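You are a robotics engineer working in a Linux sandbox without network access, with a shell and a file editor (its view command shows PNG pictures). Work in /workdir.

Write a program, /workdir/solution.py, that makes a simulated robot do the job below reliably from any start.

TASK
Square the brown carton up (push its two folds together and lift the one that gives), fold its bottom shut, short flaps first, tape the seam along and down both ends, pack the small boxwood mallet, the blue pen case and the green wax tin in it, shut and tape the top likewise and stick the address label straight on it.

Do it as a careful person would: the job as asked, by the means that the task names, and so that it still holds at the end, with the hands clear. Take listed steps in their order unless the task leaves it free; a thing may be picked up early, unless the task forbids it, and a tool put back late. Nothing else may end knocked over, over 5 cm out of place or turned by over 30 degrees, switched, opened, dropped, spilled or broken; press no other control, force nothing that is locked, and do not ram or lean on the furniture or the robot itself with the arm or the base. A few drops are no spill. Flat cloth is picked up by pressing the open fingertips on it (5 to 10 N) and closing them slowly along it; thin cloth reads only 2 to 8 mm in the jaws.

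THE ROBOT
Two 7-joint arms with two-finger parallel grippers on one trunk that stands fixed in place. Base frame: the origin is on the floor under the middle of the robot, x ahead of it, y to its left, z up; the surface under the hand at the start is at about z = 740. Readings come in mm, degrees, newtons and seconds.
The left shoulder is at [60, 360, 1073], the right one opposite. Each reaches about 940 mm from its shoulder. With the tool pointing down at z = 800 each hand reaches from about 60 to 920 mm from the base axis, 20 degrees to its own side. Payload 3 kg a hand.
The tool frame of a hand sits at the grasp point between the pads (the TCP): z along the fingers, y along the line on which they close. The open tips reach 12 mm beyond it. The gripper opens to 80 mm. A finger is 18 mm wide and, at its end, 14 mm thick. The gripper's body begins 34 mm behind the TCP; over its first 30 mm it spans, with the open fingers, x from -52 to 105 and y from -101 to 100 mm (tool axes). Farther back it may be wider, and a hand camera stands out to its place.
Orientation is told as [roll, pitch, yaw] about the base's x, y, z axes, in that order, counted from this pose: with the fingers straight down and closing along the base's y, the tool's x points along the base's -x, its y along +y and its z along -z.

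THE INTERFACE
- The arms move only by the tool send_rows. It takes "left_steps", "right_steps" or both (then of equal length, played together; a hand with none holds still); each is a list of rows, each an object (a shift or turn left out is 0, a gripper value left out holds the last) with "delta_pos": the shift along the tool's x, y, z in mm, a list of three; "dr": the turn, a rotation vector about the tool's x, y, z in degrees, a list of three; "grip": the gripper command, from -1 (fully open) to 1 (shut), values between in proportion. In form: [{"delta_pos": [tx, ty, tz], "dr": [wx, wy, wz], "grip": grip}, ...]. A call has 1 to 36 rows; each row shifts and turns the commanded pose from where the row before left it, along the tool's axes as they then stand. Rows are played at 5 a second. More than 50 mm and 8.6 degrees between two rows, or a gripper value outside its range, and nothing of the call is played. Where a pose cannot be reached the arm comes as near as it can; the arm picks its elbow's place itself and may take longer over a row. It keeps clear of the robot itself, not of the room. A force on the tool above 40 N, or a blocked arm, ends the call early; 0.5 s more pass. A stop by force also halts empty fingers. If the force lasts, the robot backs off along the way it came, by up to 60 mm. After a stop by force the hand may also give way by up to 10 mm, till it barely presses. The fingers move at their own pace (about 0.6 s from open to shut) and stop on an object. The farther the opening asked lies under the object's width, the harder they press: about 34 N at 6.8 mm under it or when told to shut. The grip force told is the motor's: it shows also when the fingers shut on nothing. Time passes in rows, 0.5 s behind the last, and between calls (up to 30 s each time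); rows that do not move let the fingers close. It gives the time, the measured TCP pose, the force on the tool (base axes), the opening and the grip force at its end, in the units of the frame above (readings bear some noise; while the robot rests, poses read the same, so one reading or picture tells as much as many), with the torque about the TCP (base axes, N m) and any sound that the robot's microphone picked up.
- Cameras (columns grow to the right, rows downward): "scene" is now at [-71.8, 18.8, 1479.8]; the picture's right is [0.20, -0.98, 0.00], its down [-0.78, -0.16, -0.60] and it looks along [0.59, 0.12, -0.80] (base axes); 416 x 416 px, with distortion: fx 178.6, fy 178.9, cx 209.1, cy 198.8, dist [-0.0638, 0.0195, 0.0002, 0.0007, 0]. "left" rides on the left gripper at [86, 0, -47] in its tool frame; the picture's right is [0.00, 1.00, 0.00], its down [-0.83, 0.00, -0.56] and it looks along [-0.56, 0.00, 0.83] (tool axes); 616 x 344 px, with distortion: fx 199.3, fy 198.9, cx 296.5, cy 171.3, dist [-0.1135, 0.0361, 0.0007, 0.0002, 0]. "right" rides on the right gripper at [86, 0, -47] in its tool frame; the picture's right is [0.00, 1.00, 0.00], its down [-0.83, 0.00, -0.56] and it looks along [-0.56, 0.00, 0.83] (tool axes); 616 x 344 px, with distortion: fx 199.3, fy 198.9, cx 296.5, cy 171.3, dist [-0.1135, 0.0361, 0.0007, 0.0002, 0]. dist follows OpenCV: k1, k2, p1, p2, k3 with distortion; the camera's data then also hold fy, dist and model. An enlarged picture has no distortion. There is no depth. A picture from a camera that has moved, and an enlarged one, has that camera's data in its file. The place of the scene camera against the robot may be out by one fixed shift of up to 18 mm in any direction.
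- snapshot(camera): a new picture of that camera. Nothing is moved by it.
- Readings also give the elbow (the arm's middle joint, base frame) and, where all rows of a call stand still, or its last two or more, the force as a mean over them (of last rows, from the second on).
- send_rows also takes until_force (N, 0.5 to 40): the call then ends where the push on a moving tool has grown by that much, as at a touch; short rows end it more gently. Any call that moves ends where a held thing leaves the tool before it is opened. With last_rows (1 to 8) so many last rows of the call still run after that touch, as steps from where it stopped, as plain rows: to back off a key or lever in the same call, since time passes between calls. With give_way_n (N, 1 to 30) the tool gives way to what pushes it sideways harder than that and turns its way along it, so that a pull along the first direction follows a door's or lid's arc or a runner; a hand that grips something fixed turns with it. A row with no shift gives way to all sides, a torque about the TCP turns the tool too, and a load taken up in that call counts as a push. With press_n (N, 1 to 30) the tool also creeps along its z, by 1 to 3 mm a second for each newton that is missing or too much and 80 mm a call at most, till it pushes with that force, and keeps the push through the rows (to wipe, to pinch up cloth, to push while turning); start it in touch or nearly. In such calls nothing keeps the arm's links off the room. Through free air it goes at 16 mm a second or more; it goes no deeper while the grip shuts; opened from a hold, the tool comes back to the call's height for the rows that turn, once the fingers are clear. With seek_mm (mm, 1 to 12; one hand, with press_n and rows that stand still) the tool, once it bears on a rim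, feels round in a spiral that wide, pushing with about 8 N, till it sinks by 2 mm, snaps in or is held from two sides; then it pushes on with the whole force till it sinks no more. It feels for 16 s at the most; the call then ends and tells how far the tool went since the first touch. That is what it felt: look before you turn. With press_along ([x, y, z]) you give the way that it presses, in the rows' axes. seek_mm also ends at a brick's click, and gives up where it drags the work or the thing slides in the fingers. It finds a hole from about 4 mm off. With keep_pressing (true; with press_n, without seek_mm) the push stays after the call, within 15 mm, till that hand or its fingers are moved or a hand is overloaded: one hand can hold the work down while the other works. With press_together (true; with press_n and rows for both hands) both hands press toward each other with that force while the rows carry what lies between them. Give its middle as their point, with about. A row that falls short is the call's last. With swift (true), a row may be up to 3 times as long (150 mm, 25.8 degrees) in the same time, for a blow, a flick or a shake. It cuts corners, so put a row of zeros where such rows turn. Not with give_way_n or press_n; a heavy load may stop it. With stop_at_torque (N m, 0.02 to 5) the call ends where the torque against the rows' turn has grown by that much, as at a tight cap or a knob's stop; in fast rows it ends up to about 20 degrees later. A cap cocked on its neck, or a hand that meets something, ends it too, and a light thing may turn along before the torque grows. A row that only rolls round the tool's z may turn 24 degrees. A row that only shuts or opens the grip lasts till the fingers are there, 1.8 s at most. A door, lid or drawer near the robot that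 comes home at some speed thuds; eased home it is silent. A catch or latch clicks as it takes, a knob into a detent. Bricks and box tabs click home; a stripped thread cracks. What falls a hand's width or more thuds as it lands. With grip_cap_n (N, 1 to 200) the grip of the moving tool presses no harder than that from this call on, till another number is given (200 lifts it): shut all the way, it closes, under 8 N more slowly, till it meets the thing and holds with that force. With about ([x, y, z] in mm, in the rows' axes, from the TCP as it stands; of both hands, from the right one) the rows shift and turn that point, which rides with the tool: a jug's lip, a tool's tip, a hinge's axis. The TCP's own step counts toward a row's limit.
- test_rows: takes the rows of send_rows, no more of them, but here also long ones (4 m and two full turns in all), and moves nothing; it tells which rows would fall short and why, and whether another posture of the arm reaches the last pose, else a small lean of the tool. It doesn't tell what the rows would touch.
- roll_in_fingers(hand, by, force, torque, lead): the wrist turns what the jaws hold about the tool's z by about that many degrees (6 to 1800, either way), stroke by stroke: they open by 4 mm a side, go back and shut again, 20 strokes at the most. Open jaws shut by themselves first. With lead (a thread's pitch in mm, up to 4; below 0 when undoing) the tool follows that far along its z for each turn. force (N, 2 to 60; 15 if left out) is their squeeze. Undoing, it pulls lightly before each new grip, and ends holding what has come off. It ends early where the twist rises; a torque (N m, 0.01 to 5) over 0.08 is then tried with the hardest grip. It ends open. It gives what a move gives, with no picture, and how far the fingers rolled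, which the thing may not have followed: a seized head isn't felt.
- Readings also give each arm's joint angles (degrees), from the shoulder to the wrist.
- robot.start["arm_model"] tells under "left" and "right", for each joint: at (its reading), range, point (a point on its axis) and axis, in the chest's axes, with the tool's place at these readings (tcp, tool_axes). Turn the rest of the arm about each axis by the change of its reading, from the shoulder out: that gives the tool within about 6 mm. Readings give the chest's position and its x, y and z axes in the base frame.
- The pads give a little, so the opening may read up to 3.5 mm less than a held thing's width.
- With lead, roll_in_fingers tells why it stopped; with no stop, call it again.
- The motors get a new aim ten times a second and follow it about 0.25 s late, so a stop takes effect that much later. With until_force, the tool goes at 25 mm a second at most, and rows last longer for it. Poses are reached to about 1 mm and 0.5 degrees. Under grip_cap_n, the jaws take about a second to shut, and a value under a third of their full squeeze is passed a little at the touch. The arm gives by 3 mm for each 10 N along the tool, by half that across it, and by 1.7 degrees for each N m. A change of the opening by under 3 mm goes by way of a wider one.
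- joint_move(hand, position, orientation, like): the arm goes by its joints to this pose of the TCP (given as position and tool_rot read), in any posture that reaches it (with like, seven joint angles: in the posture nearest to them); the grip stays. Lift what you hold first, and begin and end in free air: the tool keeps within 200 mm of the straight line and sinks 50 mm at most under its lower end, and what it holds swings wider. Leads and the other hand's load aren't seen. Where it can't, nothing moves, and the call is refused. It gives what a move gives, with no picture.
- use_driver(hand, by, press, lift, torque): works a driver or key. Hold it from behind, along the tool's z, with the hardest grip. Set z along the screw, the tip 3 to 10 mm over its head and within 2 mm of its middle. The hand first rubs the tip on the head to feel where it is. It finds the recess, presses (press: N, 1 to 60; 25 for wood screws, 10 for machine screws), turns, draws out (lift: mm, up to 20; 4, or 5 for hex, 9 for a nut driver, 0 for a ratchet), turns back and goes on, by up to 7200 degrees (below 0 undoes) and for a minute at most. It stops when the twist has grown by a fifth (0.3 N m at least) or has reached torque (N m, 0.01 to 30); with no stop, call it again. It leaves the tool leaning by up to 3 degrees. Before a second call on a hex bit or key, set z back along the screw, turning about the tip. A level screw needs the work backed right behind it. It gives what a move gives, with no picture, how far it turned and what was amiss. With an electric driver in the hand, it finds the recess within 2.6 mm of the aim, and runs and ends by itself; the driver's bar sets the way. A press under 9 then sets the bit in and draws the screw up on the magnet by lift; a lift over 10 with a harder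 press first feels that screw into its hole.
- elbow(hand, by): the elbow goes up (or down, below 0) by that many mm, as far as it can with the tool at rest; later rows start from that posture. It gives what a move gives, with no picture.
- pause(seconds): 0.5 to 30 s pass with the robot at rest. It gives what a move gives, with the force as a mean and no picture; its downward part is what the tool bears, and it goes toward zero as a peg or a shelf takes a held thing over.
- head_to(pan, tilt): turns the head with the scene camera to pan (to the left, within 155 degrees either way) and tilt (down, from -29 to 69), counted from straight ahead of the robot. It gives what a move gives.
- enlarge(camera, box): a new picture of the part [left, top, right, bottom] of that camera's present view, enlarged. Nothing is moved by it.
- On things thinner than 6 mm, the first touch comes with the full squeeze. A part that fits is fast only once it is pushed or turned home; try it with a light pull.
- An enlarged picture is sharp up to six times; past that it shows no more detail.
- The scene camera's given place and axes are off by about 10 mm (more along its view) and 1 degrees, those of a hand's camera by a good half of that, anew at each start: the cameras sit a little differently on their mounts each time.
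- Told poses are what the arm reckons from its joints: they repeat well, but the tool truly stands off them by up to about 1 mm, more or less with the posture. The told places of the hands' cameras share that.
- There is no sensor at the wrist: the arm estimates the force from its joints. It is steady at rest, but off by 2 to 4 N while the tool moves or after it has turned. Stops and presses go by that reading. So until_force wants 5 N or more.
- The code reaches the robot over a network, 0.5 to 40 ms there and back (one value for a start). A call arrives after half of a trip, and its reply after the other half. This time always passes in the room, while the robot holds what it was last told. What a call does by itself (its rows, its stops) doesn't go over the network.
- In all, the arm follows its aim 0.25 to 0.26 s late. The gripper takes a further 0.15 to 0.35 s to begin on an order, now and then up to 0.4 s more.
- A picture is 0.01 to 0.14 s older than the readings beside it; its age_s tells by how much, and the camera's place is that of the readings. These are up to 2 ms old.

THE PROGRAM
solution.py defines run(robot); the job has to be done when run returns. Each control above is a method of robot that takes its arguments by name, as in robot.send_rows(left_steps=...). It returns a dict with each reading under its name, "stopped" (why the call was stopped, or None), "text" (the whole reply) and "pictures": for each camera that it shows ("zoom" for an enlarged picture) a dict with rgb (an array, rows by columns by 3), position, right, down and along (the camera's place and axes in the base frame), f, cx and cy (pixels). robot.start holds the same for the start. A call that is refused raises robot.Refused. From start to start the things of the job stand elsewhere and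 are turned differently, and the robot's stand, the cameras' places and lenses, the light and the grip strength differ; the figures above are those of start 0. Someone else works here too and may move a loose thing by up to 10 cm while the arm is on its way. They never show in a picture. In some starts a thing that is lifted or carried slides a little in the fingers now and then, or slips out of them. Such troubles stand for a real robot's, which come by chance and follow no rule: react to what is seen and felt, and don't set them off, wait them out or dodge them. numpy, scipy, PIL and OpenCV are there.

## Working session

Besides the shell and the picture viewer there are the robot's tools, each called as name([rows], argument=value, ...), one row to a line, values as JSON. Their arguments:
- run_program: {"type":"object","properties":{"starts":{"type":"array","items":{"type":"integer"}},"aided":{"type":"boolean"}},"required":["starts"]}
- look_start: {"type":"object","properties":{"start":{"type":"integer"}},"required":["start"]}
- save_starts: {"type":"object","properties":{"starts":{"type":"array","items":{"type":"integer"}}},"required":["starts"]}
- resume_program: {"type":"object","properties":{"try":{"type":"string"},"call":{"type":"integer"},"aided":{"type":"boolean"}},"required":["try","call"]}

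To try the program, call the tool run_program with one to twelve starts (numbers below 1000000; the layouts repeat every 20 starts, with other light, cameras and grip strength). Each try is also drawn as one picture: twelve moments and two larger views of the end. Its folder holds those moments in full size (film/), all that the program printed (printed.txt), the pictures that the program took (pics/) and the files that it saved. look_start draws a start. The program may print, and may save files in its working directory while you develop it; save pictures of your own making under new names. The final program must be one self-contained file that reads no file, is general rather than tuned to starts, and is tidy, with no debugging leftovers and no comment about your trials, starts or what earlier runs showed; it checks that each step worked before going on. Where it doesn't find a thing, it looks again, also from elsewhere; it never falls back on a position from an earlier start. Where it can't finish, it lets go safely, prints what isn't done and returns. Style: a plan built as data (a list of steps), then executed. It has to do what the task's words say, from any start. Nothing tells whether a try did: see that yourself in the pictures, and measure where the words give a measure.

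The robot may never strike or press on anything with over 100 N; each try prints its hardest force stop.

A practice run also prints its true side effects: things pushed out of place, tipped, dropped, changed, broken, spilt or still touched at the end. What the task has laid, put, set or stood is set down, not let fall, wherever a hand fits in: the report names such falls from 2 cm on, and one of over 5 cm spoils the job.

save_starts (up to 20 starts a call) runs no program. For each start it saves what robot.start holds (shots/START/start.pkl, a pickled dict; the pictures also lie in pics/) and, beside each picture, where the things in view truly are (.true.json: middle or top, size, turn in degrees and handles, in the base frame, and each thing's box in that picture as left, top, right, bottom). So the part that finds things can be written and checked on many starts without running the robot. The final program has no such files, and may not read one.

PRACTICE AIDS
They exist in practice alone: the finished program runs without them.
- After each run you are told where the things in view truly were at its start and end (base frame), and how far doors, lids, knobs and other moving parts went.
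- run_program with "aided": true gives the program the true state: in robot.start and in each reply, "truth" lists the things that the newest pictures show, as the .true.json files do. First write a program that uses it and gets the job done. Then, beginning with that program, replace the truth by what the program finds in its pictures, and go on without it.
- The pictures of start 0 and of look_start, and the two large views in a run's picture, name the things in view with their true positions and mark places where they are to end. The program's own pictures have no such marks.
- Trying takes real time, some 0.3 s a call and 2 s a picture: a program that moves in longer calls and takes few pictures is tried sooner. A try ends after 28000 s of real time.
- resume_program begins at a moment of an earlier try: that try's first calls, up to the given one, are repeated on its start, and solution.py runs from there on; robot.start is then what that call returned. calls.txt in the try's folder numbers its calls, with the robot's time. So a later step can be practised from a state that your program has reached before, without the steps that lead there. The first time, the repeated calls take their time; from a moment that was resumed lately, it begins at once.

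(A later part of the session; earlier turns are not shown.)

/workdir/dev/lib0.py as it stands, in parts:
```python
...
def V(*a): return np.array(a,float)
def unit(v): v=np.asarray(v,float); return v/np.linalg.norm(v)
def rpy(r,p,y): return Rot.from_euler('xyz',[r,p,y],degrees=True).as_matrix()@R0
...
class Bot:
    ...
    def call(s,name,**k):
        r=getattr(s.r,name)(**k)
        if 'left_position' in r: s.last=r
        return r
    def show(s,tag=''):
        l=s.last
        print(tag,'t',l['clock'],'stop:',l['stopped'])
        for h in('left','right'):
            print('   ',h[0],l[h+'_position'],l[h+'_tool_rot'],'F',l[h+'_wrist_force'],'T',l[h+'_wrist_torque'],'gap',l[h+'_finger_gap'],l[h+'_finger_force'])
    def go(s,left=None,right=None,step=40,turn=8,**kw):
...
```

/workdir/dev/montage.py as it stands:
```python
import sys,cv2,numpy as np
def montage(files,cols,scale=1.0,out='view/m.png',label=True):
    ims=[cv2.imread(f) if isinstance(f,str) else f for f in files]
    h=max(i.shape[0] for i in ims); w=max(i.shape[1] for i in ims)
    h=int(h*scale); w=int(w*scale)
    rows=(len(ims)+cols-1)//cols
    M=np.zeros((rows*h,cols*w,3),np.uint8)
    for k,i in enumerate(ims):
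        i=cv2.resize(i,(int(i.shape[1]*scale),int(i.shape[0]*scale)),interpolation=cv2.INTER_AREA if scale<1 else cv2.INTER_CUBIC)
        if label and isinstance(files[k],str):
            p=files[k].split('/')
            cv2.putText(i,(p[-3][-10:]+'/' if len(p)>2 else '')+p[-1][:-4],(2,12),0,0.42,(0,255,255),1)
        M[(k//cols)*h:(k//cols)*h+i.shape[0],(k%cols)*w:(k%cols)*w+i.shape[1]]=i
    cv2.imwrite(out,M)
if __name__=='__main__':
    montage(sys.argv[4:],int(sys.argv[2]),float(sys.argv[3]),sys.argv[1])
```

run_program(starts=[0], aided=true)

```text
start 0: the program ran to its end; ended at 7 s after 8 calls; force stops 1, the hardest at 44 N; side effects: none; picture: runs/003_start0/film.png
truly, at the start (base frame, mm): brown carton middle [410.0, -5.0, 742.0], turned -90.0 degrees; small boxwood mallet middle [299.0, 252.0, 765.0], turned 0.0 degrees; brown carton inside top [365.0, -5.0, 828.0], turned -90.0 degrees; blue pen case middle [463.0, 255.0, 752.0], turned -88.0 degrees; green wax tin middle [385.0, 210.0, 752.0], turned -90.0 degrees; address label middle [570.0, 235.0, 815.0], turned -90.0 degrees; brown carton left wall middle [410.0, 30.0, 749.0], turned to 2.0 degrees (shut 90.0, open 0.0); brown carton left bottom flap middle [320.0, 30.0, 749.0], turned to 0.0 degrees (shut 90.0, open 0.0); brown carton left top flap middle [500.0, 30.0, 749.0], turned to 0.0 degrees (shut 90.0, open 0.0); brown carton front bottom flap middle [316.0, -5.0, 742.0], turned to 0.0 degrees (shut 90.0, open 0.0); brown carton front top flap middle [504.0, -5.0, 742.0], turned to 0.0 degrees (shut 90.0, open 0.0); brown carton back wall middle [410.0, -175.0, 752.0], turned to 178.0 degrees (shut 90.0, open 0.0); label feeder middle [596.0,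 235.0, 777.0], turned -90.0 degrees; brown carton back bottom flap middle [316.0, -175.0, 752.0], turned to 0.0 degrees (shut 90.0, open 0.0); brown carton back top flap middle [504.0, -175.0, 752.0], turned to 0.0 degrees (shut 90.0, open 0.0)
truly, at the end (base frame, mm): brown carton middle [410.0, -5.0, 742.0], turned -90.0 degrees; small boxwood mallet middle [299.0, 252.0, 765.0], turned 0.0 degrees; brown carton inside top [365.0, -5.0, 828.0], turned -90.0 degrees; blue pen case middle [463.0, 255.0, 752.0], turned -88.0 degrees; green wax tin middle [385.0, 210.0, 752.0], turned -90.0 degrees; address label middle [570.0, 235.0, 815.0], turned -90.0 degrees; blue tape gun middle [419.0, -416.0, 769.0], turned 10.0 degrees; brown carton right wall middle [410.0, -210.0, 745.0], turned to 2.0 degrees (shut 90.0, open 0.0); brown carton back top flap middle [504.0, -175.0, 752.0], turned to 0.0 degrees (shut 90.0, open 0.0); brown carton back wall middle [410.0, -175.0, 752.0], turned to 178.0 degrees (shut 90.0, open 0.0); brown carton right bottom flap middle [320.0, -210.0, 745.0], turned to -0.0 degrees (shut 90.0, open 0.0); brown carton back bottom flap middle [316.0, -175.0, 752.0], turned to 0.0 degrees (shut 90.0, open 0.0); leaflet middle [809.0, -290.0, 873.0], turned -90.0 degrees; label feeder middle [596.0, 235.0, 777.0], turned -90.0 degrees
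truly, parts that move: brown carton left wall turns from 90 (shut) to 0 (open) degrees: 2 at the start, 2 to 2 on the way, 2 at the end; brown carton left bottom flap turns from 90 (shut) to 0 (open) degrees: 0 at the start, 0 to 0 on the way, 0 at the end; brown carton left top flap turns from 90 (shut) to 0 (open) degrees: 0 at the start, 0 to 0 on the way, 0 at the end; brown carton front bottom flap turns from 90 (shut) to 0 (open) degrees: 0 at the start, 0 to 0 on the way, 0 at the end; brown carton front top flap turns from 90 (shut) to 0 (open) degrees: 0 at the start, 0 to 0 on the way, 0 at the end; brown carton back wall turns from 90 (shut) to 0 (open) degrees: 178 at the start, 178 to 178 on the way, 178 at the end; brown carton back bottom flap turns from 90 (shut) to 0 (open) degrees: 0 at the start, 0 to 0 on the way, 0 at the end; brown carton back top flap turns from 90 (shut) to 0 (open) degrees: 0 at the start, 0 to 0 on the way, 0 at the end
, -0.9] F [-1.3, -0.5, -0.1] T [-0.03, -0.09, -0.11] gap 79.9 0.0
    r [482.9, -420.8, 986.4] [0.3, 22.3, 0.2] F [0.2, 0.1, 0.3] T [0.04, 0.05, -0.02] gap 79.9 0.1
{'name': 'brown carton', 'centre': [410.0, -5.0, 742.0], 'size': [240.0, 101.0, 4.0], 'yaw': -90.0, 'tilt': 0, 'foot_top_z': [740.0, 743.0]}
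{'name': 'small boxwood mallet', 'centre': [299.0, 252.0, 765.0], 'size': [54.0, 54.0, 195.0], 'yaw': 0.0, 'tilt': 91, 'foot_top_z': [732.0, 798.0]}
{'name': 'brown carton inside', 'top': [365.0, -5.0, 828.0], 'size': [228.0, 158.0], 'yaw': -90.0}
{'name': 'blue pen case', 'centre': [463.0, 255.0, 752.0], 'size': [150.0, 40.0, 24.0], 'yaw': -88.0, 'tilt': 0, 'foot_top_z': [740.0, 764.0]}
{'name': 'green wax tin', 'centre': [385.0, 210.0, 752.0], 'size': [56.0, 56.0, 24.0], 'yaw': -90.0, 'tilt': 0, 'foot_top_z': [740.0, 764.0]}
{'name': 'address label', 'centre': [570.0, 235.0, 815.0], 'size': [76.0, 114.0, 0.0], 'yaw': -90.0, 'tilt': 0, 'foot_top_z': [814.0, 816.0]}
{'name': 'blue tape gun', 'centre': [419.0, -416.0, 769.0], 'size': [307.0, 125.0, 58.0], 'yaw': 10.0, 'tilt': 0, 'foot_top_z': [740.0, 798.0], 'handles': [[330.0, -449.0, 769.0]]}
{'name': 'brown carton right wall', 'centre': [410.0, -210.0, 745.0], 'moves': 'turns', 'axis': [-1.0, 0.0, 0.0], 'pivot': [410.0, -125.0, 743.0], 'now': 2.0, 'shut_open': [90.0, 0.0]}
{'name': 'brown carton back top flap', 'centre': [504.0, -175.0, 752.0], 'handles': [[539.0, -175.0, 752.0]], 'moves': 'turns', 'axis': [0.0, 1.0, 0.0], 'pivot': [461.0, -175.0, 752.0], 'now': 0.0, 'shut_open': [90.0, 0.0]}
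{'name': 'brown carton back wall', 'centre': [410.0, -175.0, 752.0], 'moves': 'turns', 'axis': [-1.0, 0.0, 0.0], 'pivot': [410.0, -295.0, 750.0], 'now': 178.0, 'shut_open': [90.0, 0.0]}
{'name': 'brown carton right bottom flap', 'centre': [320.0, -210.0, 745.0], 'handles': [[285.0, -183.0, 744.0]], 'moves': 'turns', 'axis': [0.0, 1.0, -0.03], 'pivot': [363.0, -210.0, 745.0], 'now': -0.0, 'shut_open': [90.0, 0.0]}
{'name': 'brown carton back bottom flap', 'centre': [316.0, -175.0, 752.0], 'handles': [[281.0, -214.0, 752.0]], 'moves': 'turns', 'axis': [0.0, -1.0, 0.0], 'pivot': [359.0, -175.0, 752.0], 'now': 0.0, 'shut_open': [90.0, 0.0]}
{'name': 'leaflet', 'centre': [809.0, -290.0, 873.0], 'size': [420.0, 193.0, 265.0], 'yaw': -90.0, 'tilt': 0, 'foot_top_z': [740.0, 1005.0]}
{'name': 'label feeder', 'centre': [596.0, 235.0, 777.0], 'size': [120.0, 118.0, 75.0], 'yaw': -90.0, 'tilt': 0, 'foot_top_z': [740.0, 815.0]}
```

```bash
cd /workdir; ls -R runs/003_start0; grep -v "^{'name" runs/003_start0/printed.txt | head -70 | cut -c1-400; cat runs/003_start0/calls.txt | cut -c1-200
```

```text
runs/003_start0:
calls.txt
film
film.png
pics
printed.txt
solution.py

runs/003_start0/film:
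00_0s.png
01_0s.png
02_0s.png
03_6s.png
04_6s.png
05_6s.png
06_6s.png
07_6s.png
08_6s.png
09_7s.png
10_7s.png
11_7s.png

runs/003_start0/pics:
000_left.json
000_left.png
000_right.json
000_right.png
000_scene.json
000_scene.png
003_zoom.json
003_zoom.png
006_right.json
006_right.png
007_zoom.json
007_zoom.png
009_right.json
009_right.png
clock: 2.5
left_position: [374.5, 450.8, 1075.6]
left_tool_rot: [0.5, 0.4, -1.0]
left_wrist_force: [1.5, -5.2, 1.0]
left_wrist_torque: [0.34, 0.02, -0.18]
left_finger_gap: 79.9
left_finger_force: 0.1
left_joint angles: [-5.0, -41.4, -9.9, 155.0, -7.7, 66.3, -10.4]
left_elbow: [-87.9, 361.0, 1364.0]
right_position: [392.0, -278.6, 1000.8]
right_tool_rot: [0.6, 0.2, 0.3]
right_wrist_force: [0.0, -0.5, 0.4]
right_wrist_torque: [0.06, 0.02, 0.03]
right_finger_gap: 79.9
right_finger_force: 0.1
right_joint angles: [24.8, -32.5, -11.9, 160.7, -7.3, 51.4, 19.1]
right_elbow: [-25.0, -418.0, 1383.1]
left joints allow a turn about the tool's z of: [250.0, -190.0]
right joints allow a turn about the tool's z of: [150.0, -270.0]
chest position: [-0.0, -0.1, 1073.0]
chest axes: [[1.0, 0.0, -0.0001], [0.0, 1.0, 0.0002], [0.0001, -0.0002, 1.0]]
head pan, tilt: [11.6, 53.0]
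stops so far: 1, the hardest at 44 N
stopped in row 9 (left hand): the force on the tool passed its limit at 44 N (the readings are from after the stop); the commanded pose is now the measured one
dict_keys(['stopped', 'text', 'clock', 'left_position', 'left_tool_rot', 'left_wrist_force', 'left_wrist_torque', 'left_finger_gap', 'left_finger_force', 'left_joint angles', 'left_elbow', 'right_position', 'right_tool_rot', 'right_wrist_force', 'right_wrist_torque', 'right_finger_gap', 'right_finger_force', 'right_joint angles', 'right_elbow', "left joints allow a turn about the tool's z of", "ri
clock: 3.9
left_position: [373.6, 449.8, 1075.6]
left_tool_rot: [-0.2, 0.4, -0.9]
left_wrist_force: [-1.8, 0.8, 0.7]
left_wrist_torque: [-0.08, -0.1, -0.09]
left_finger_gap: 79.9
left_finger_force: 0.1
left_joint angles: [-4.9, -41.5, -10.1, 155.1, -7.2, 66.5, -10.5]
left_elbow: [-88.9, 362.1, 1364.2]
right_position: [391.6, -278.2, 1000.8]
right_tool_rot: [0.6, 0.2, 0.3]
right_wrist_force: [0.0, 0.1, 0.3]
right_wrist_torque: [0.01, 0.03, 0.04]
right_finger_gap: 79.9
right_finger_force: 0.1
right_joint angles: [24.8, -32.5, -11.8, 160.7, -7.3, 51.4, 19.1]
right_elbow: [-25.0, -418.0, 1383.1]
chest position: [-0.1, 0.1, 1073.0]
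chest axes: [[1.0, 0.0, 0.0], [0.0, 1.0, 0.0], [0.0, 0.0, 1.0]]
head pan, tilt: [-17.9, 38.1]
stops so far: 1, the hardest at 44 N
4.12 times; it has an f, cx and cy of its own
 t 5.6 stop: None
    l [373.5, 449.8, 1075.7] [-0.2, 0.3, -0.9] F [-1.3, 0.6, 0.8] T [0.03, -0.12, -0.02] gap 79.9 0.1
    r [575.0, -259.1, 1120.8] [-0.2, -14.3, 0.0] F [0.2, -0.5, -0.7] T [0.04, 0.0, -0.15] gap 79.9 0.0
 t 7.4 stop: None
    l [373.8, 449.8, 1075.6] [-0.2, 0.3, -0.9] F [-1.3, -0.5, -0.1] T [-0.03, -0.09, -0.11] gap 79.9 0.0
    r [482.9, -420.8, 986.4] [0.3, 22.3, 0.2] F [0.2, 0.1, 0.3] T [0.04, 0.05, -0.02] gap 79.9 0.1
1 2.5 s send_rows
2 3.9 s head_to
3 3.9 s enlarge
4 5.6 s send_rows
5 5.6 s snapshot
6 5.7 s enlarge
7 7.4 s send_rows
8 7.4 s snapshot
```

View /workdir/runs/003_start0/film.png

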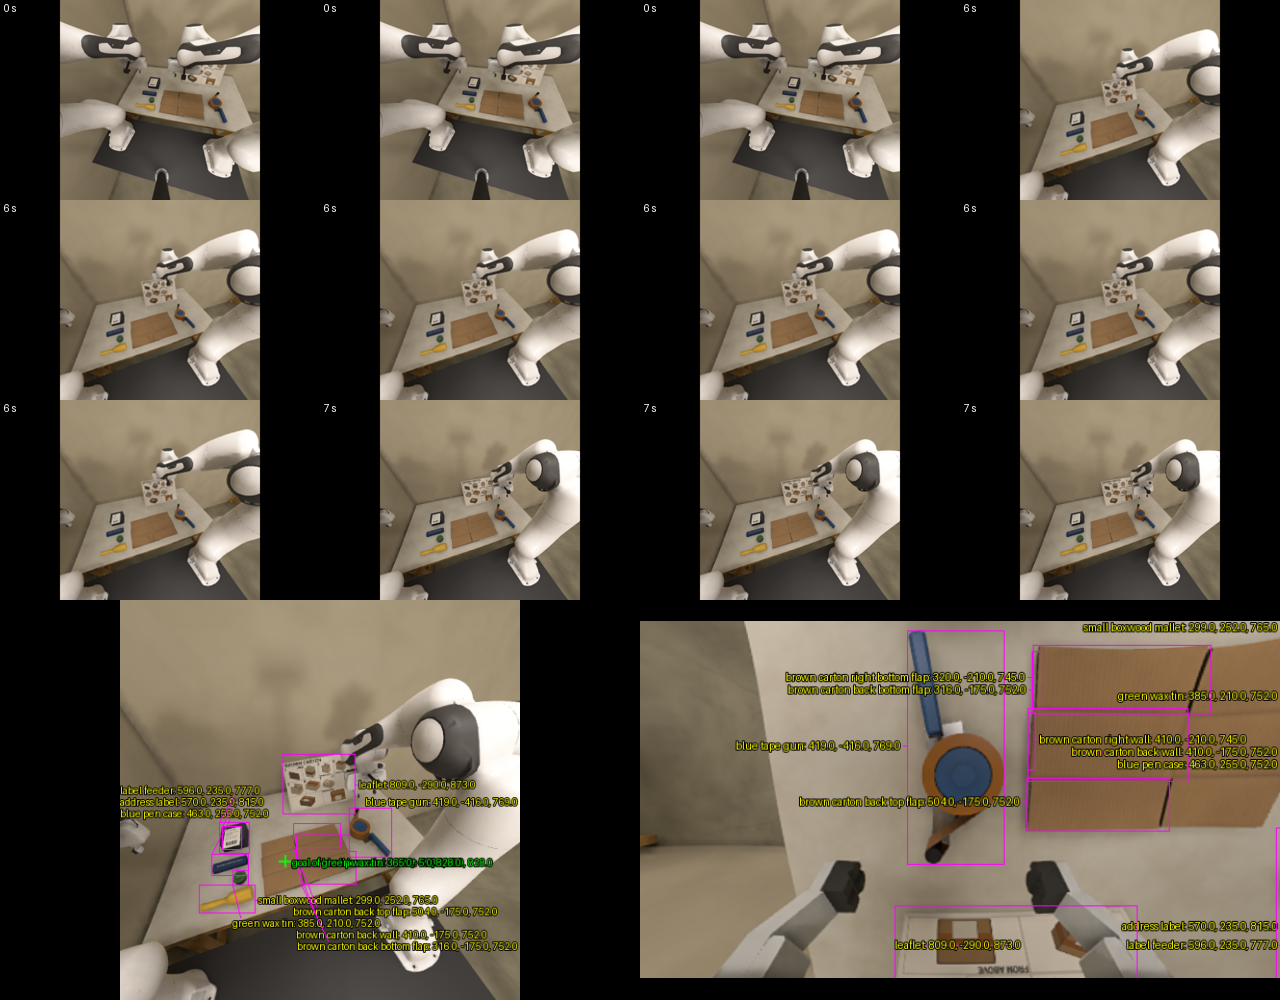

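```bash
cd /workdir; python3 -c "
import cv2
a=cv2.imread('runs/003_start0/pics/007_zoom.png');print(a.shape);cv2.imwrite('view/a.png',cv2.resize(a[::-1,::-1],None,fx=2,fy=2,interpolation=cv2.INTER_CUBIC))
"; cat runs/003_start0/pics/007_zoom.json; cat runs/003_start0/pics/003_zoom.json
```

```text
(346, 616, 3)
{"position": [479.6, -258.6, 1145.3], "right": [0.0012, 1.0, -0.0049], "down": [0.6632, 0.003, 0.7485], "along": [0.7485, -0.0041, -0.6631], "f": 376.0, "cx": 300.5, "cy": 165.9, "age_s": 0.044}{"position": [-57.1, -34.6, 1506.8], "right": [-0.3078, -0.9515, 0.0], "down": [-0.5864, 0.1897, -0.7875], "along": [0.7492, -0.2424, -0.6164], "f": 735.7, "cx": 204.5, "cy": 202.9, "age_s": 0.032}
```

View /workdir/view/a.png

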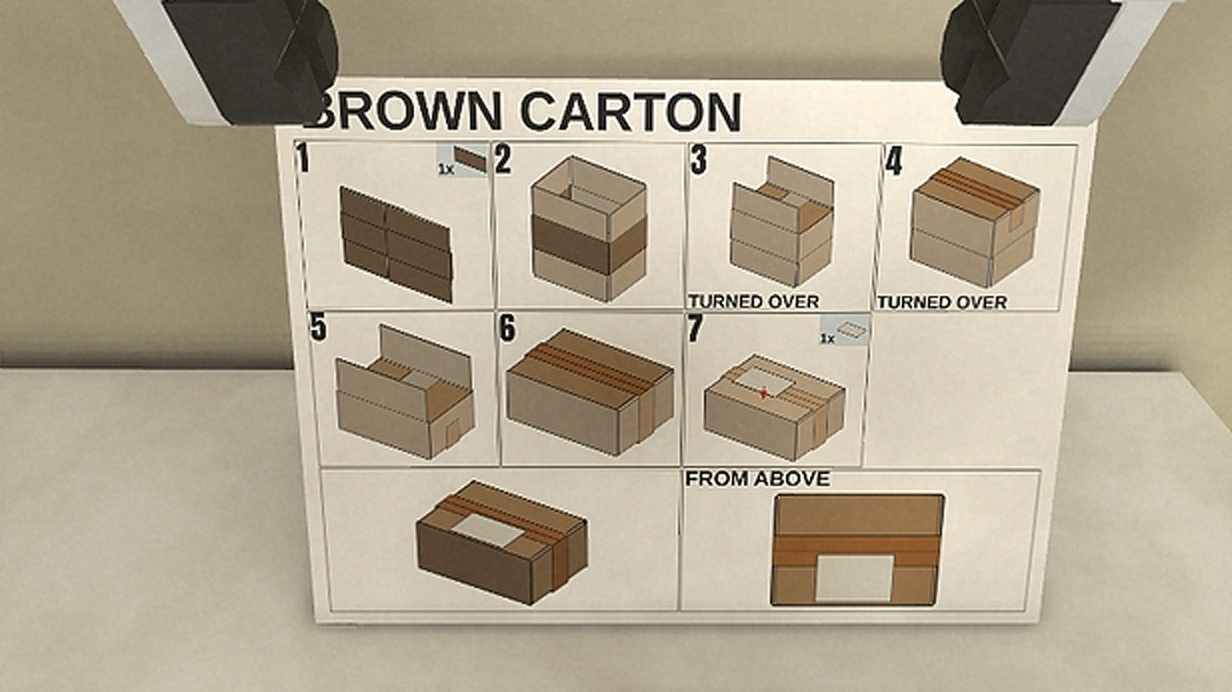

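```bash
cd /workdir; cat >> dev/lib0.py <<'E'
def cam_pose(target,along,dist,down):
    a=unit(along); r=unit(np.cross(down,a)); d=np.cross(a,r)
    C=np.c_[r,d,a]; T=np.c_[V(0,1,0),V(-.829,0,-.559),V(-.559,0,.829)]
    R=C@T.T; R=Rot.from_matrix(R).as_matrix()
    return V(*target)-a*dist-R@V(86,0,-47),R
def proj(c,P):
    P=np.atleast_2d(P)-c['position']; x=P@c['right']/(P@c['along']); y=P@c['down']/(P@c['along'])
    if 'dist' in c:
        k1,k2,p1,p2,k3=c['dist']; r2=x*x+y*y; g=1+k1*r2+k2*r2*r2
        x,y=x*g+2*p1*x*y+p2*(r2+2*x*x),y*g+p1*(r2+2*y*y)+2*p2*x*y
    return np.c_[c['cx']+c['f']*x,c['cy']+c.get('fy',c['f'])*y]
def zoom(b,h,k=2,at=(300,172)):
    w,hh=308/k,172/k
    return b.call('enlarge',camera=h,box=[int(at[0]-w),int(at[1]-hh),int(at[0]+w),int(at[1]+hh)])
E
cat dev/lib0.py > solution.py; cat >> solution.py <<'E'
def run(robot):
    b=Bot(robot)
    b.go(right=cam_pose((420,-416,770),(0,0,-1),400,(1,0,0))); b.show(); zoom(b,'right',1.6)
    b.go(right=cam_pose((530,-420,770),(0,0,-1),220,(1,0,0))); b.show(); zoom(b,'right',2.2)
    b.go(right=cam_pose((540,-430,770),(0,0.7,-.7),200,(1,0,0))); b.show(); zoom(b,'right',2.2)
    b.go(right=cam_pose((540,-430,770),(0,0.9,-.45),260,(1,0,0))); b.show(); zoom(b,'right',2.8)
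    b.go(right=cam_pose((530,-420,770),(0,0,-1),260,(1,0,0)))
    b.go(right=cam_pose((540,-430,770),(0,-0.7,-.7),200,(1,0,0))); b.show(); zoom(b,'right',2.2)
    b.go(right=cam_pose((540,-430,770),(-.5,0,-.85),200,(1,0,0))); b.show(); zoom(b,'right',2.2)
    b.go(right=(V(450,-100,900),rpy(0,0,0)))
    b.go(left=cam_pose((570,235,815),(0,0,-1),220,(1,0,0))); b.show(); zoom(b,'left',1.8)
    b.go(left=cam_pose((560,235,800),(.9,0,-.4),250,(0,0,1))); b.show(); zoom(b,'left',2.2)
    b.go(left=cam_pose((570,235,815),(0,0,-1),280,(1,0,0)))
    b.go(left=cam_pose((560,235,800),(0,.7,-.7),220,(1,0,0)),right=(V(450,-300,1000),rpy(0,0,0))); b.show(); zoom(b,'left',2)
E
```

```text
(no output)
```

run_program(starts=[0])

```text
start 0: the program ran to its end; ended at 30 s after 21 calls; force stops 0; side effects: none; picture: runs/004_start0/film.png
truly, at the start (base frame, mm): brown carton middle [410.0, -5.0, 742.0], turned -90.0 degrees; small boxwood mallet middle [299.0, 252.0, 765.0], turned 0.0 degrees; brown carton inside top [365.0, -5.0, 828.0], turned -90.0 degrees; blue pen case middle [463.0, 255.0, 752.0], turned -88.0 degrees; green wax tin middle [385.0, 210.0, 752.0], turned -90.0 degrees; address label middle [570.0, 235.0, 815.0], turned -90.0 degrees; brown carton left wall middle [410.0, 30.0, 749.0], turned to 2.0 degrees (shut 90.0, open 0.0); brown carton left bottom flap middle [320.0, 30.0, 749.0], turned to 0.0 degrees (shut 90.0, open 0.0); brown carton left top flap middle [500.0, 30.0, 749.0], turned to 0.0 degrees (shut 90.0, open 0.0); brown carton front bottom flap middle [316.0, -5.0, 742.0], turned to 0.0 degrees (shut 90.0, open 0.0); brown carton front top flap middle [504.0, -5.0, 742.0], turned to 0.0 degrees (shut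 90.0, open 0.0); brown carton back wall middle [410.0, -175.0, 752.0], turned to 178.0 degrees (shut 90.0, open 0.0); label feeder middle [596.0, 235.0, 777.0], turned -90.0 degrees; brown carton back bottom flap middle [316.0, -175.0, 752.0], turned to 0.0 degrees (shut 90.0, open 0.0); brown carton back top flap middle [504.0, -175.0, 752.0], turned to 0.0 degrees (shut 90.0, open 0.0)
truly, at the end (base frame, mm): brown carton middle [410.0, -5.0, 742.0], turned -90.0 degrees; small boxwood mallet middle [299.0, 252.0, 765.0], turned 0.0 degrees; brown carton inside top [365.0, -5.0, 828.0], turned -90.0 degrees; blue pen case middle [463.0, 255.0, 752.0], turned -88.0 degrees; green wax tin middle [385.0, 210.0, 752.0], turned -90.0 degrees; address label middle [570.0, 235.0, 815.0], turned -90.0 degrees; label feeder middle [596.0, 235.0, 777.0], turned -90.0 degrees; brown carton left top flap middle [500.0, 30.0, 749.0], turned to 0.0 degrees (shut 90.0, open 0.0); brown carton front top flap middle [504.0, -5.0, 742.0], turned to 0.0 degrees (shut 90.0, open 0.0); blue tape gun middle [419.0, -416.0, 769.0], turned 10.0 degrees; brown carton left wall middle [410.0, 30.0, 749.0], turned to 2.0 degrees (shut 90.0, open 0.0); brown carton back wall middle [410.0, -175.0, 752.0], turned to 178.0 degrees (shut 90.0, open 0.0); brown carton back top flap middle [504.0, -175.0, 752.0], turned to 0.0 degrees (shut 90.0, open 0.0); brown carton back bottom flap middle [316.0, -175.0, 752.0], turned to 0.0 degrees (shut 90.0, open 0.0); brown carton left bottom flap middle [320.0, 30.0, 749.0], turned to 0.0 degrees (shut 90.0, open 0.0); brown carton front bottom flap middle [316.0, -5.0, 742.0], turned to 0.0 degrees (shut 90.0, open 0.0)
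truly, parts that move: brown carton left wall turns from 90 (shut) to 0 (open) degrees: 2 at the start, 2 to 2 on the way, 2 at the end; brown carton left bottom flap turns from 90 (shut) to 0 (open) degrees: 0 at the start, 0 to 0 on the way, 0 at the end; brown carton left top flap turns from 90 (shut) to 0 (open) degrees: 0 at the start, 0 to 0 on the way, 0 at the end; brown carton front bottom flap turns from 90 (shut) to 0 (open) degrees: 0 at the start, 0 to 0 on the way, 0 at the end; brown carton front top flap turns from 90 (shut) to 0 (open) degrees: 0 at the start, 0 to 0 on the way, 0 at the end; brown carton back wall turns from 90 (shut) to 0 (open) degrees: 178 at the start, 178 to 178 on the way, 178 at the end; brown carton back bottom flap turns from 90 (shut) to 0 (open) degrees: 0 at the start, 0 to 0 on the way, 0 at the end; brown carton back top flap turns from 90 (shut) to 0 (open) degrees: 0 at the start, 0 to 0 on the way, 0 at the end
 t 3.3 stop: None
    l [409.5, 316.6, 1077.3] [0.0, 0.2, 0.0] F [-0.4, -0.1, 0.5] T [0.02, 0.01, -0.09] gap 79.9 0.0
    r [465.0, -416.1, 1083.7] [0.0, 34.1, -0.2] F [0.3, -0.4, 1.6] T [-0.09, 0.01, 0.0] gap 79.9 0.1
 t 5.8 stop: None
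    l [409.5, 316.6, 1077.3] [0.0, 0.2, 0.0] F [-1.5, 0.1, -0.1] T [0.01, -0.15, -0.06] gap 79.9 0.1
    r [575.9, -420.0, 903.1] [0.0, 33.9, 0.3] F [0.3, -1.7, 0.5] T [0.03, 0.12, -0.23] gap 79.9 0.0
 t 8.3 stop: None
    l [409.6, 316.5, 1077.3] [0.0, 0.2, 0.0] F [-2.0, -1.3, 1.8] T [0.1, -0.2, 0.0] gap 79.9 0.1
    r [584.8, -508.5, 849.1] [50.1, 23.0, 25.5] F [1.5, -0.1, 2.4] T [-0.14, -0.08, 0.08] gap 79.9 0.1
 t 9.4 stop: None
    l [409.7, 316.9, 1077.1] [0.0, 0.2, 0.0] F [-0.7, -0.3, 1.7] T [-0.04, -0.08, -0.17] gap 79.9 0.0
    r [585.5, -584.1, 848.4] [67.5, 14.6, 31.2] F [1.0, 0.5, 3.3] T [-0.34, -0.14, -0.02] gap 79.9 0.1
 t 13.3 stop: None
    l [409.6, 316.1, 1077.8] [0.1, 0.2, 0.0] F [-0.8, -0.1, 1.0] T [0.04, -0.03, -0.1] gap 79.9 0.0
    r [584.5, -349.7, 851.2] [-50.4, 23.3, -25.4] F [0.1, -1.0, 0.9] T [0.03, 0.12, -0.17] gap 79.9 0.0
 t 15.4 stop: stopped in row 7 (right hand): the arm was blocked; the commanded pose is now the measured one
    l [409.5, 316.0, 1077.6] [0.0, 0.2, 0.0] F [-1.1, -0.6, 1.1] T [0.0, -0.24, -0.08] gap 79.9 0.1
    r [634.5, -418.2, 846.5] [-10.9, 59.7, -7.8] F [0.3, -1.3, 0.4] T [-0.27, 0.11, -0.24] gap 79.9 0.1
 t 20.9 stop: None
    l [614.7, 234.7, 947.6] [0.1, 34.1, -0.1] F [-1.1, 0.0, 1.9] T [-0.05, -0.01, -0.1] gap 79.9 0.1
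    r [449.7, -100.3, 900.3] [0.0, 0.3, 0.2] F [0.6, -0.5, 1.6] T [0.1, 0.13, -0.12] gap 79.9 0.1
 t 25.1 stop: None
    l [429.1, 235.5, 907.8] [0.0, -32.5, 0.4] F [0.0, -0.3, 0.5] T [0.13, -0.03, 0.13] gap 79.9 0.0
    r [449.2, -100.2, 900.1] [0.0, 0.3, 0.2] F [0.2, -0.5, 1.0] T [0.08, 0.11, -0.07] gap 79.9 0.1
 t 29.9 stop: None
    l [605.4, 142.3, 894.2] [50.8, 23.3, 25.2] F [-2.0, 0.1, -0.1] T [-0.03, 0.05, -0.2] gap 79.9 0.0
    r [448.8, -300.0, 999.2] [0.0, 0.0, -0.1] F [0.4, 0.7, 0.0] T [-0.02, 0.17, -0.11] gap 79.9 0.1
```

```bash
cd /workdir; python3 dev/montage.py view/m.png 3 1 runs/004_start0/pics/*zoom.png
```

```text
(no output)
```

View /workdir/view/m.png

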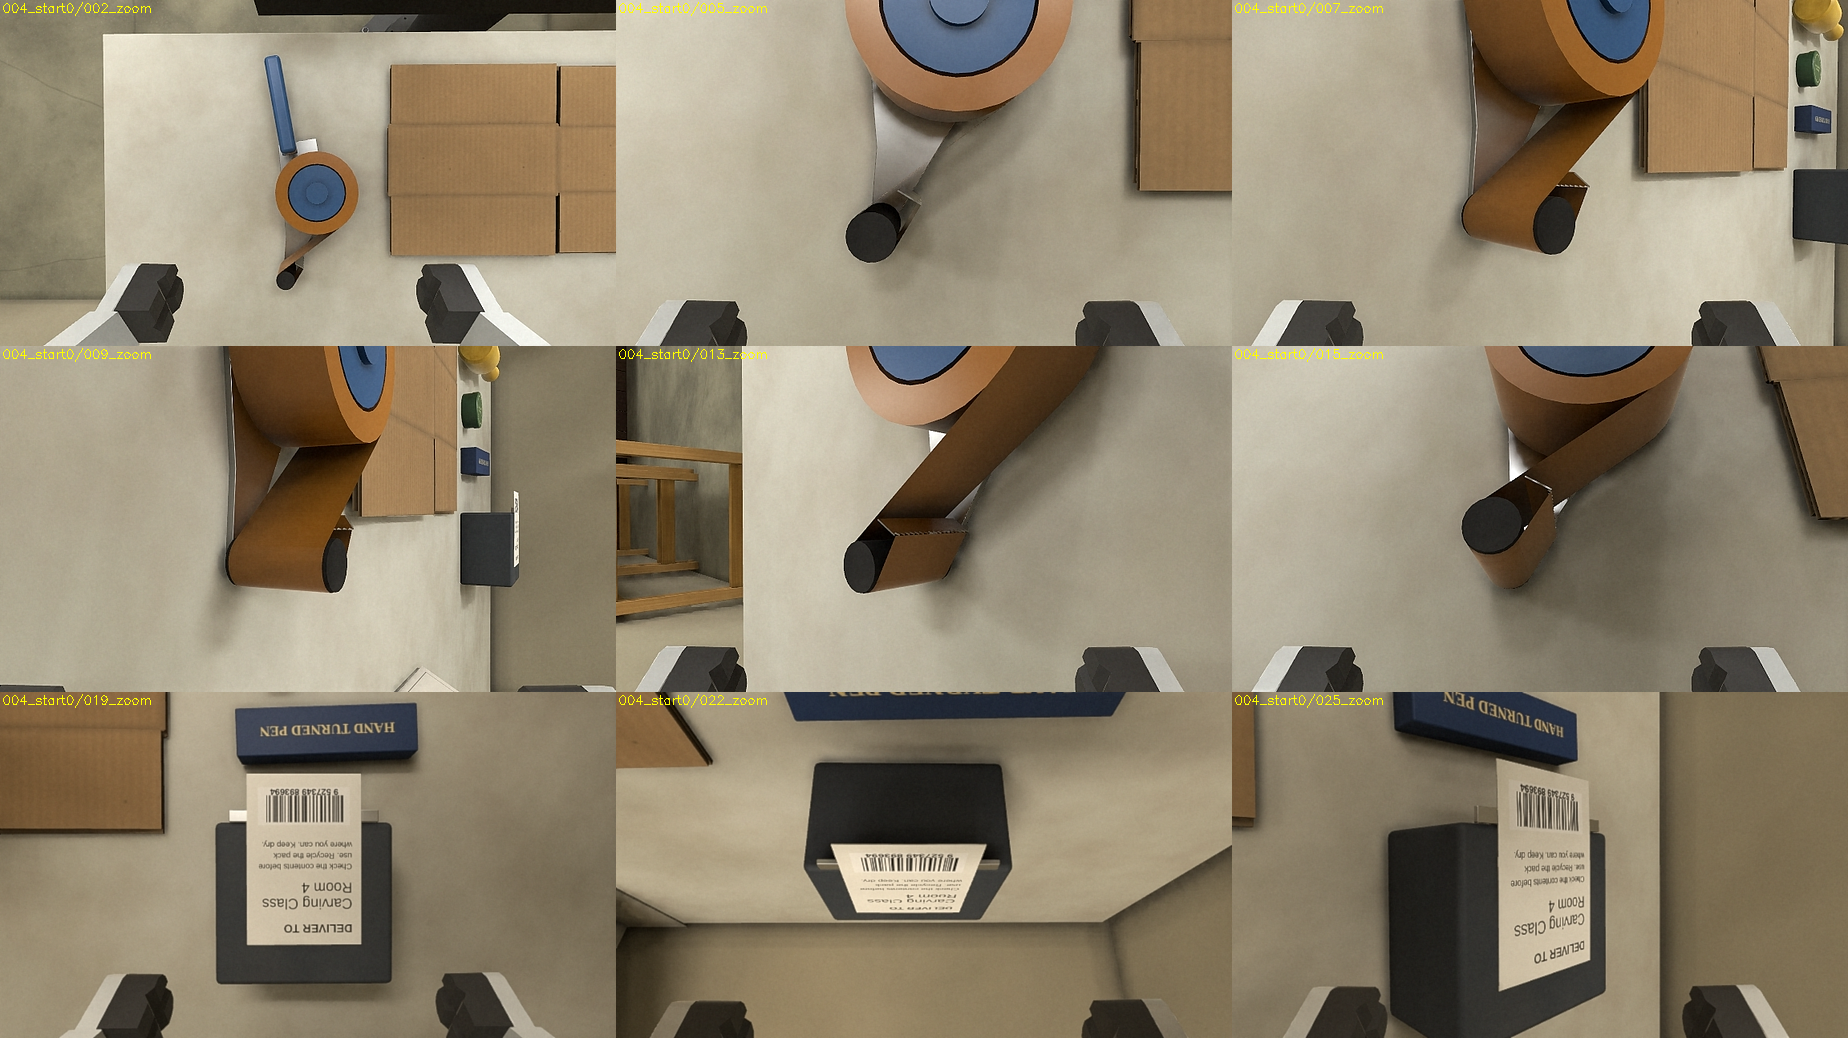

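```bash
cd /workdir; cat > dev/vis.py <<'E'
import sys; sys.path.insert(0,'/workdir/dev')
import numpy as np, cv2, json
from lib0 import proj,V,unit,rot,rpy
def load(f):
    c=json.load(open(f[:-4]+'.json'))
    for k in('position','right','down','along'): c[k]=np.array(c[k])
    c['rgb']=cv2.imread(f)[:,:,::-1].copy(); return c
def ortho(c,o,u,v,ur,vr,s=2,grid=20):
    us=np.arange(ur[0],ur[1],1/s); vs=np.arange(vr[1],vr[0],-1/s)
    U,W=np.meshgrid(us,vs); P=V(*o)+U.reshape(-1,1)*V(*u)+W.reshape(-1,1)*V(*v)
    q=proj(c,P).astype(np.float32).reshape(len(vs),len(us),2)
    im=cv2.remap(c['rgb'][:,:,::-1].copy(),q[...,0],q[...,1],cv2.INTER_CUBIC)
    if grid:
        ov=im.copy()
        for a in range(int(np.ceil(ur[0]/grid))*grid,ur[1],grid):
            x=int((a-ur[0])*s); cv2.line(ov,(x,0),(x,im.shape[0]),(0,255,0) if a else (0,0,255),1)
        for a in range(int(np.ceil(vr[0]/grid))*grid,vr[1],grid):
            y=int((vr[1]-a)*s); cv2.line(ov,(0,y),(im.shape[1],y),(0,255,0) if a else (0,0,255),1)
        im=cv2.addWeighted(im,.75,ov,.25,0)
        for a in range(int(np.ceil(ur[0]/grid))*grid,ur[1],grid): cv2.putText(im,str(a),(int((a-ur[0])*s)+1,10),0,.35,(0,255,255),1)
        for a in range(int(np.ceil(vr[0]/grid))*grid,vr[1],grid): cv2.putText(im,str(a),(1,int((vr[1]-a)*s)-1),0,.35,(0,255,255),1)
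    return im
def ray(c,px):
    px=np.atleast_2d(np.array(px,float))
    K=np.array([[c['f'],0,c['cx']],[0,c.get('fy',c['f']),c['cy']],[0,0,1]])
    n=cv2.undistortPoints(px.reshape(-1,1,2),K,np.array(c.get('dist',[0]*5),float)).reshape(-1,2)
    return n[:,:1]*c['right']+n[:,1:]*c['down']+c['along']
def onz(c,px,z):
    d=ray(c,px); return c['position']+d*((z-c['position'][2])/d[:,2:])
def tri(obs):
    A=np.zeros((3,3));B=np.zeros(3)
    for c,px in obs:
        d=unit(ray(c,px)[0]); M=np.eye(3)-np.outer(d,d); A+=M; B+=M@c['position']
    return np.linalg.solve(A,B)
E
python3 -c "
from dev.vis import *
P='runs/004_start0/pics/'
a=np.radians(10);u=(np.cos(a),np.sin(a),0);v=(-np.sin(a),np.cos(a),0)
c=load(P+'002_zoom.png')
i1=ortho(c,(419,-416,785),u,v,(-170,170),(-80,80),3)
print('table corner',onz(c,[(103,34),(615,31),(106,260)],740))
i2=ortho(load(P+'005_zoom.png'),(419,-416,795),u,v,(0,170),(-75,10),6,10)
cv2.imwrite('view/a.png',np.vstack([i1,i2]))
c=load(P+'022_zoom.png'); print('far table',onz(c,[(686-616,924-692),(1103-616,922-692),(1230-616,848-692)],740))
c=load('runs/003_start0/pics/007_zoom.png'); print('leaflet',onz(c,[(616-315/2,346-625/2),(616-1038/2,346-622/2)],740),onz(c,[(616-330/2,346-78/2),(616-940/2,346-79/2)],1005))
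"

```

```text
table corner [[ 212.57958455 -712.45644907  740.        ]
 [ 211.12231093   46.10420596  740.        ]
 [ 547.89686271 -709.52054409  740.        ]]
far table [[ 925.1305261  -101.02773495  740.        ]
 [ 911.04317911  512.20770359  740.        ]
 [ 662.9981586   521.47779121  740.        ]]
leaflet [[ 704.55456194  -77.46773482  740.        ]
 [ 707.09108025 -499.02972781  740.        ]] [[ 844.01567574 -113.50968476 1005.        ]
 [ 846.18106032 -410.93057784 1005.        ]]
```

View /workdir/view/a.png

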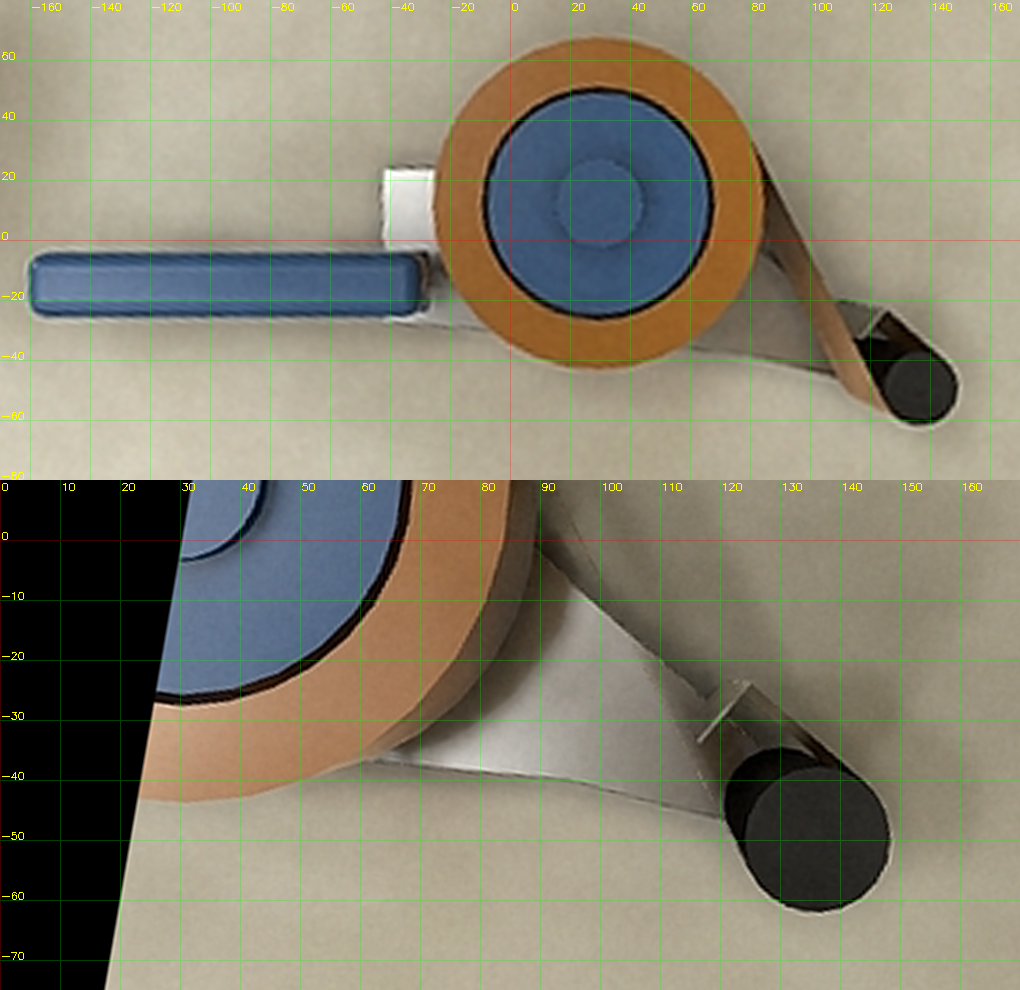

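```bash
cd /workdir; cat >> dev/lib0.py <<'E'
def truth(b,tag='',snap='scene',full=False):
    r=b.call('snapshot',camera=snap) if snap else b.last
    T={t['name'].replace('brown carton ',''):t for t in r.get('truth',[])}
    s=tag+' '
    if 'brown carton' in T: t=T['brown carton']; s+=f"C{t['centre']} y{t['yaw']} t{t['tilt']} "
    if 'inside' in T: s+=f"I{T['inside']['top']} {T['inside']['yaw']} "
    for k in sorted(T):
        if 'now' in T[k]: s+=''.join(w[0] for w in k.split()[:2])+f":{T[k]['now']:.0f} "
    print(s)
    if full:
        for k in T: print('     ',k,{a:v for a,v in T[k].items() if a in('centre','pivot','axis','yaw','tilt','handles')})
    return T
def brief(b,tag=''):
    l=b.last
    print(tag,l['clock'],*[f"{h[0]}{l[h+'_position']} F{l[h+'_wrist_force']} g{l[h+'_finger_gap']}" for h in('left','right')],l['stopped'] or '')
E
cat dev/lib0.py > solution.py; cat >> solution.py <<'E'
def run(robot):
    b=Bot(robot)
    b.go(left=(V(450,150,950),rpy(0,0,0),1),right=cam_pose((430,150,1040),(0,1,0),400,(1,0,0))); b.show(); zoom(b,'right',1.6)
    b.go(left=(V(430,150,950),rpy(0,0,-90),1)); zoom(b,'right',1.6)
    b.go(right=cam_pose((430,150,960),(0,1,0),200,(1,0,0))); zoom(b,'right',3.5)
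    b.go(left=(V(430,150,950),rpy(0,0,0),1),right=cam_pose((430,150,960),(0,1,0),260,(1,0,0)));  zoom(b,'right',3.5)
    truth(b,'nosnap',None)
E
```

```text
(no output)
```

run_program(starts=[0], aided=true)

```text
start 0: the program ran to its end; ended at 11 s after 8 calls; force stops 0; side effects: none; picture: runs/005_start0/film.png
truly, at the start (base frame, mm): brown carton middle [410.0, -5.0, 742.0], turned -90.0 degrees; small boxwood mallet middle [299.0, 252.0, 765.0], turned 0.0 degrees; brown carton inside top [365.0, -5.0, 828.0], turned -90.0 degrees; blue pen case middle [463.0, 255.0, 752.0], turned -88.0 degrees; green wax tin middle [385.0, 210.0, 752.0], turned -90.0 degrees; address label middle [570.0, 235.0, 815.0], turned -90.0 degrees; brown carton left wall middle [410.0, 30.0, 749.0], turned to 2.0 degrees (shut 90.0, open 0.0); brown carton left bottom flap middle [320.0, 30.0, 749.0], turned to 0.0 degrees (shut 90.0, open 0.0); brown carton left top flap middle [500.0, 30.0, 749.0], turned to 0.0 degrees (shut 90.0, open 0.0); brown carton front bottom flap middle [316.0, -5.0, 742.0], turned to 0.0 degrees (shut 90.0, open 0.0); brown carton front top flap middle [504.0, -5.0, 742.0], turned to 0.0 degrees (shut 90.0, open 0.0); brown carton back wall middle [410.0, -175.0, 752.0], turned to 178.0 degrees (shut 90.0, open 0.0); label feeder middle [596.0, 235.0, 777.0], turned -90.0 degrees; brown carton back bottom flap middle [316.0, -175.0, 752.0], turned to 0.0 degrees (shut 90.0, open 0.0); brown carton back top flap middle [504.0, -175.0, 752.0], turned to 0.0 degrees (shut 90.0, open 0.0)
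truly, at the end (base frame, mm): brown carton middle [410.0, -5.0, 742.0], turned -90.0 degrees; small boxwood mallet middle [299.0, 252.0, 765.0], turned 0.0 degrees; brown carton inside top [365.0, -5.0, 828.0], turned -90.0 degrees; blue pen case middle [463.0, 255.0, 752.0], turned -88.0 degrees; green wax tin middle [385.0, 210.0, 752.0], turned -90.0 degrees; address label middle [570.0, 235.0, 815.0], turned -90.0 degrees; brown carton left top flap middle [500.0, 30.0, 749.0], turned to 0.0 degrees (shut 90.0, open 0.0); brown carton front top flap middle [504.0, -5.0, 742.0], turned to 0.0 degrees (shut 90.0, open 0.0); brown carton left wall middle [410.0, 30.0, 749.0], turned to 2.0 degrees (shut 90.0, open 0.0); label feeder middle [596.0, 235.0, 777.0], turned -90.0 degrees; brown carton left bottom flap middle [320.0, 30.0, 749.0], turned to 0.0 degrees (shut 90.0, open 0.0); brown carton back top flap middle [504.0, -175.0, 752.0], turned to 0.0 degrees (shut 90.0, open 0.0); brown carton back wall middle [410.0, -175.0, 752.0], turned to 178.0 degrees (shut 90.0, open 0.0); brown carton front bottom flap middle [316.0, -5.0, 742.0], turned to 0.0 degrees (shut 90.0, open 0.0); brown carton back bottom flap middle [316.0, -175.0, 752.0], turned to 0.0 degrees (shut 90.0, open 0.0); blue tape gun middle [419.0, -416.0, 769.0], turned 10.0 degrees
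truly, parts that move: brown carton left wall turns from 90 (shut) to 0 (open) degrees: 2 at the start, 2 to 2 on the way, 2 at the end; brown carton left bottom flap turns from 90 (shut) to 0 (open) degrees: 0 at the start, 0 to 0 on the way, 0 at the end; brown carton left top flap turns from 90 (shut) to 0 (open) degrees: 0 at the start, 0 to 0 on the way, 0 at the end; brown carton front bottom flap turns from 90 (shut) to 0 (open) degrees: 0 at the start, 0 to 0 on the way, 0 at the end; brown carton front top flap turns from 90 (shut) to 0 (open) degrees: 0 at the start, 0 to 0 on the way, 0 at the end; brown carton back wall turns from 90 (shut) to 0 (open) degrees: 178 at the start, 178 to 178 on the way, 178 at the end; brown carton back bottom flap turns from 90 (shut) to 0 (open) degrees: 0 at the start, 0 to 0 on the way, 0 at the end; brown carton back top flap turns from 90 (shut) to 0 (open) degrees: 0 at the start, 0 to 0 on the way, 0 at the end
 t 3.1 stop: None
    l [450.6, 149.5, 949.9] [0.2, 0.3, 0.1] F [-0.7, 0.9, -0.4] T [-0.15, 0.01, 0.0] gap 0.0 26.8
    r [475.2, -163.7, 1040.2] [89.9, 0.0, 34.0] F [1.6, -0.6, 3.1] T [-0.26, -0.22, 0.05] gap 79.9 0.1
nosnap C[410.0, -5.0, 742.0] y-90.0 t0 I[365.0, -5.0, 828.0] -90.0 bb:0 bt:0 bw:178 fb:0 ft:0 lb:0 lt:0 lw:2
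```

```bash
cd /workdir; R=$(ls -d runs/* | tail -1); ls $R/pics/*zoom.png; python3 -c "
from dev.vis import *
import glob
F=sorted(glob.glob('$R/pics/*zoom.png'))
i1=ortho(load(F[0]),(450,150,950),(-1,0,0),(0,0,1),(-140,160),(-30,270),2)
i2=ortho(load(F[1]),(430,150,950),(-1,0,0),(0,0,1),(-150,150),(-30,270),2)
i3=ortho(load(F[3]),(430,150,950),(-1,0,0),(0,0,1),(-60,60),(-25,65),5,10)
i4=ortho(load(F[2]),(430,150,950),(-1,0,0),(0,0,1),(-60,60),(-25,65),5,10)
cv2.imwrite('view/a.png',np.vstack([np.hstack([i1,i2]),np.hstack([i3,i4])]))
"
```

```text
runs/005_start0/pics/002_zoom.png
runs/005_start0/pics/005_zoom.png
runs/005_start0/pics/007_zoom.png
runs/005_start0/pics/009_zoom.png
```

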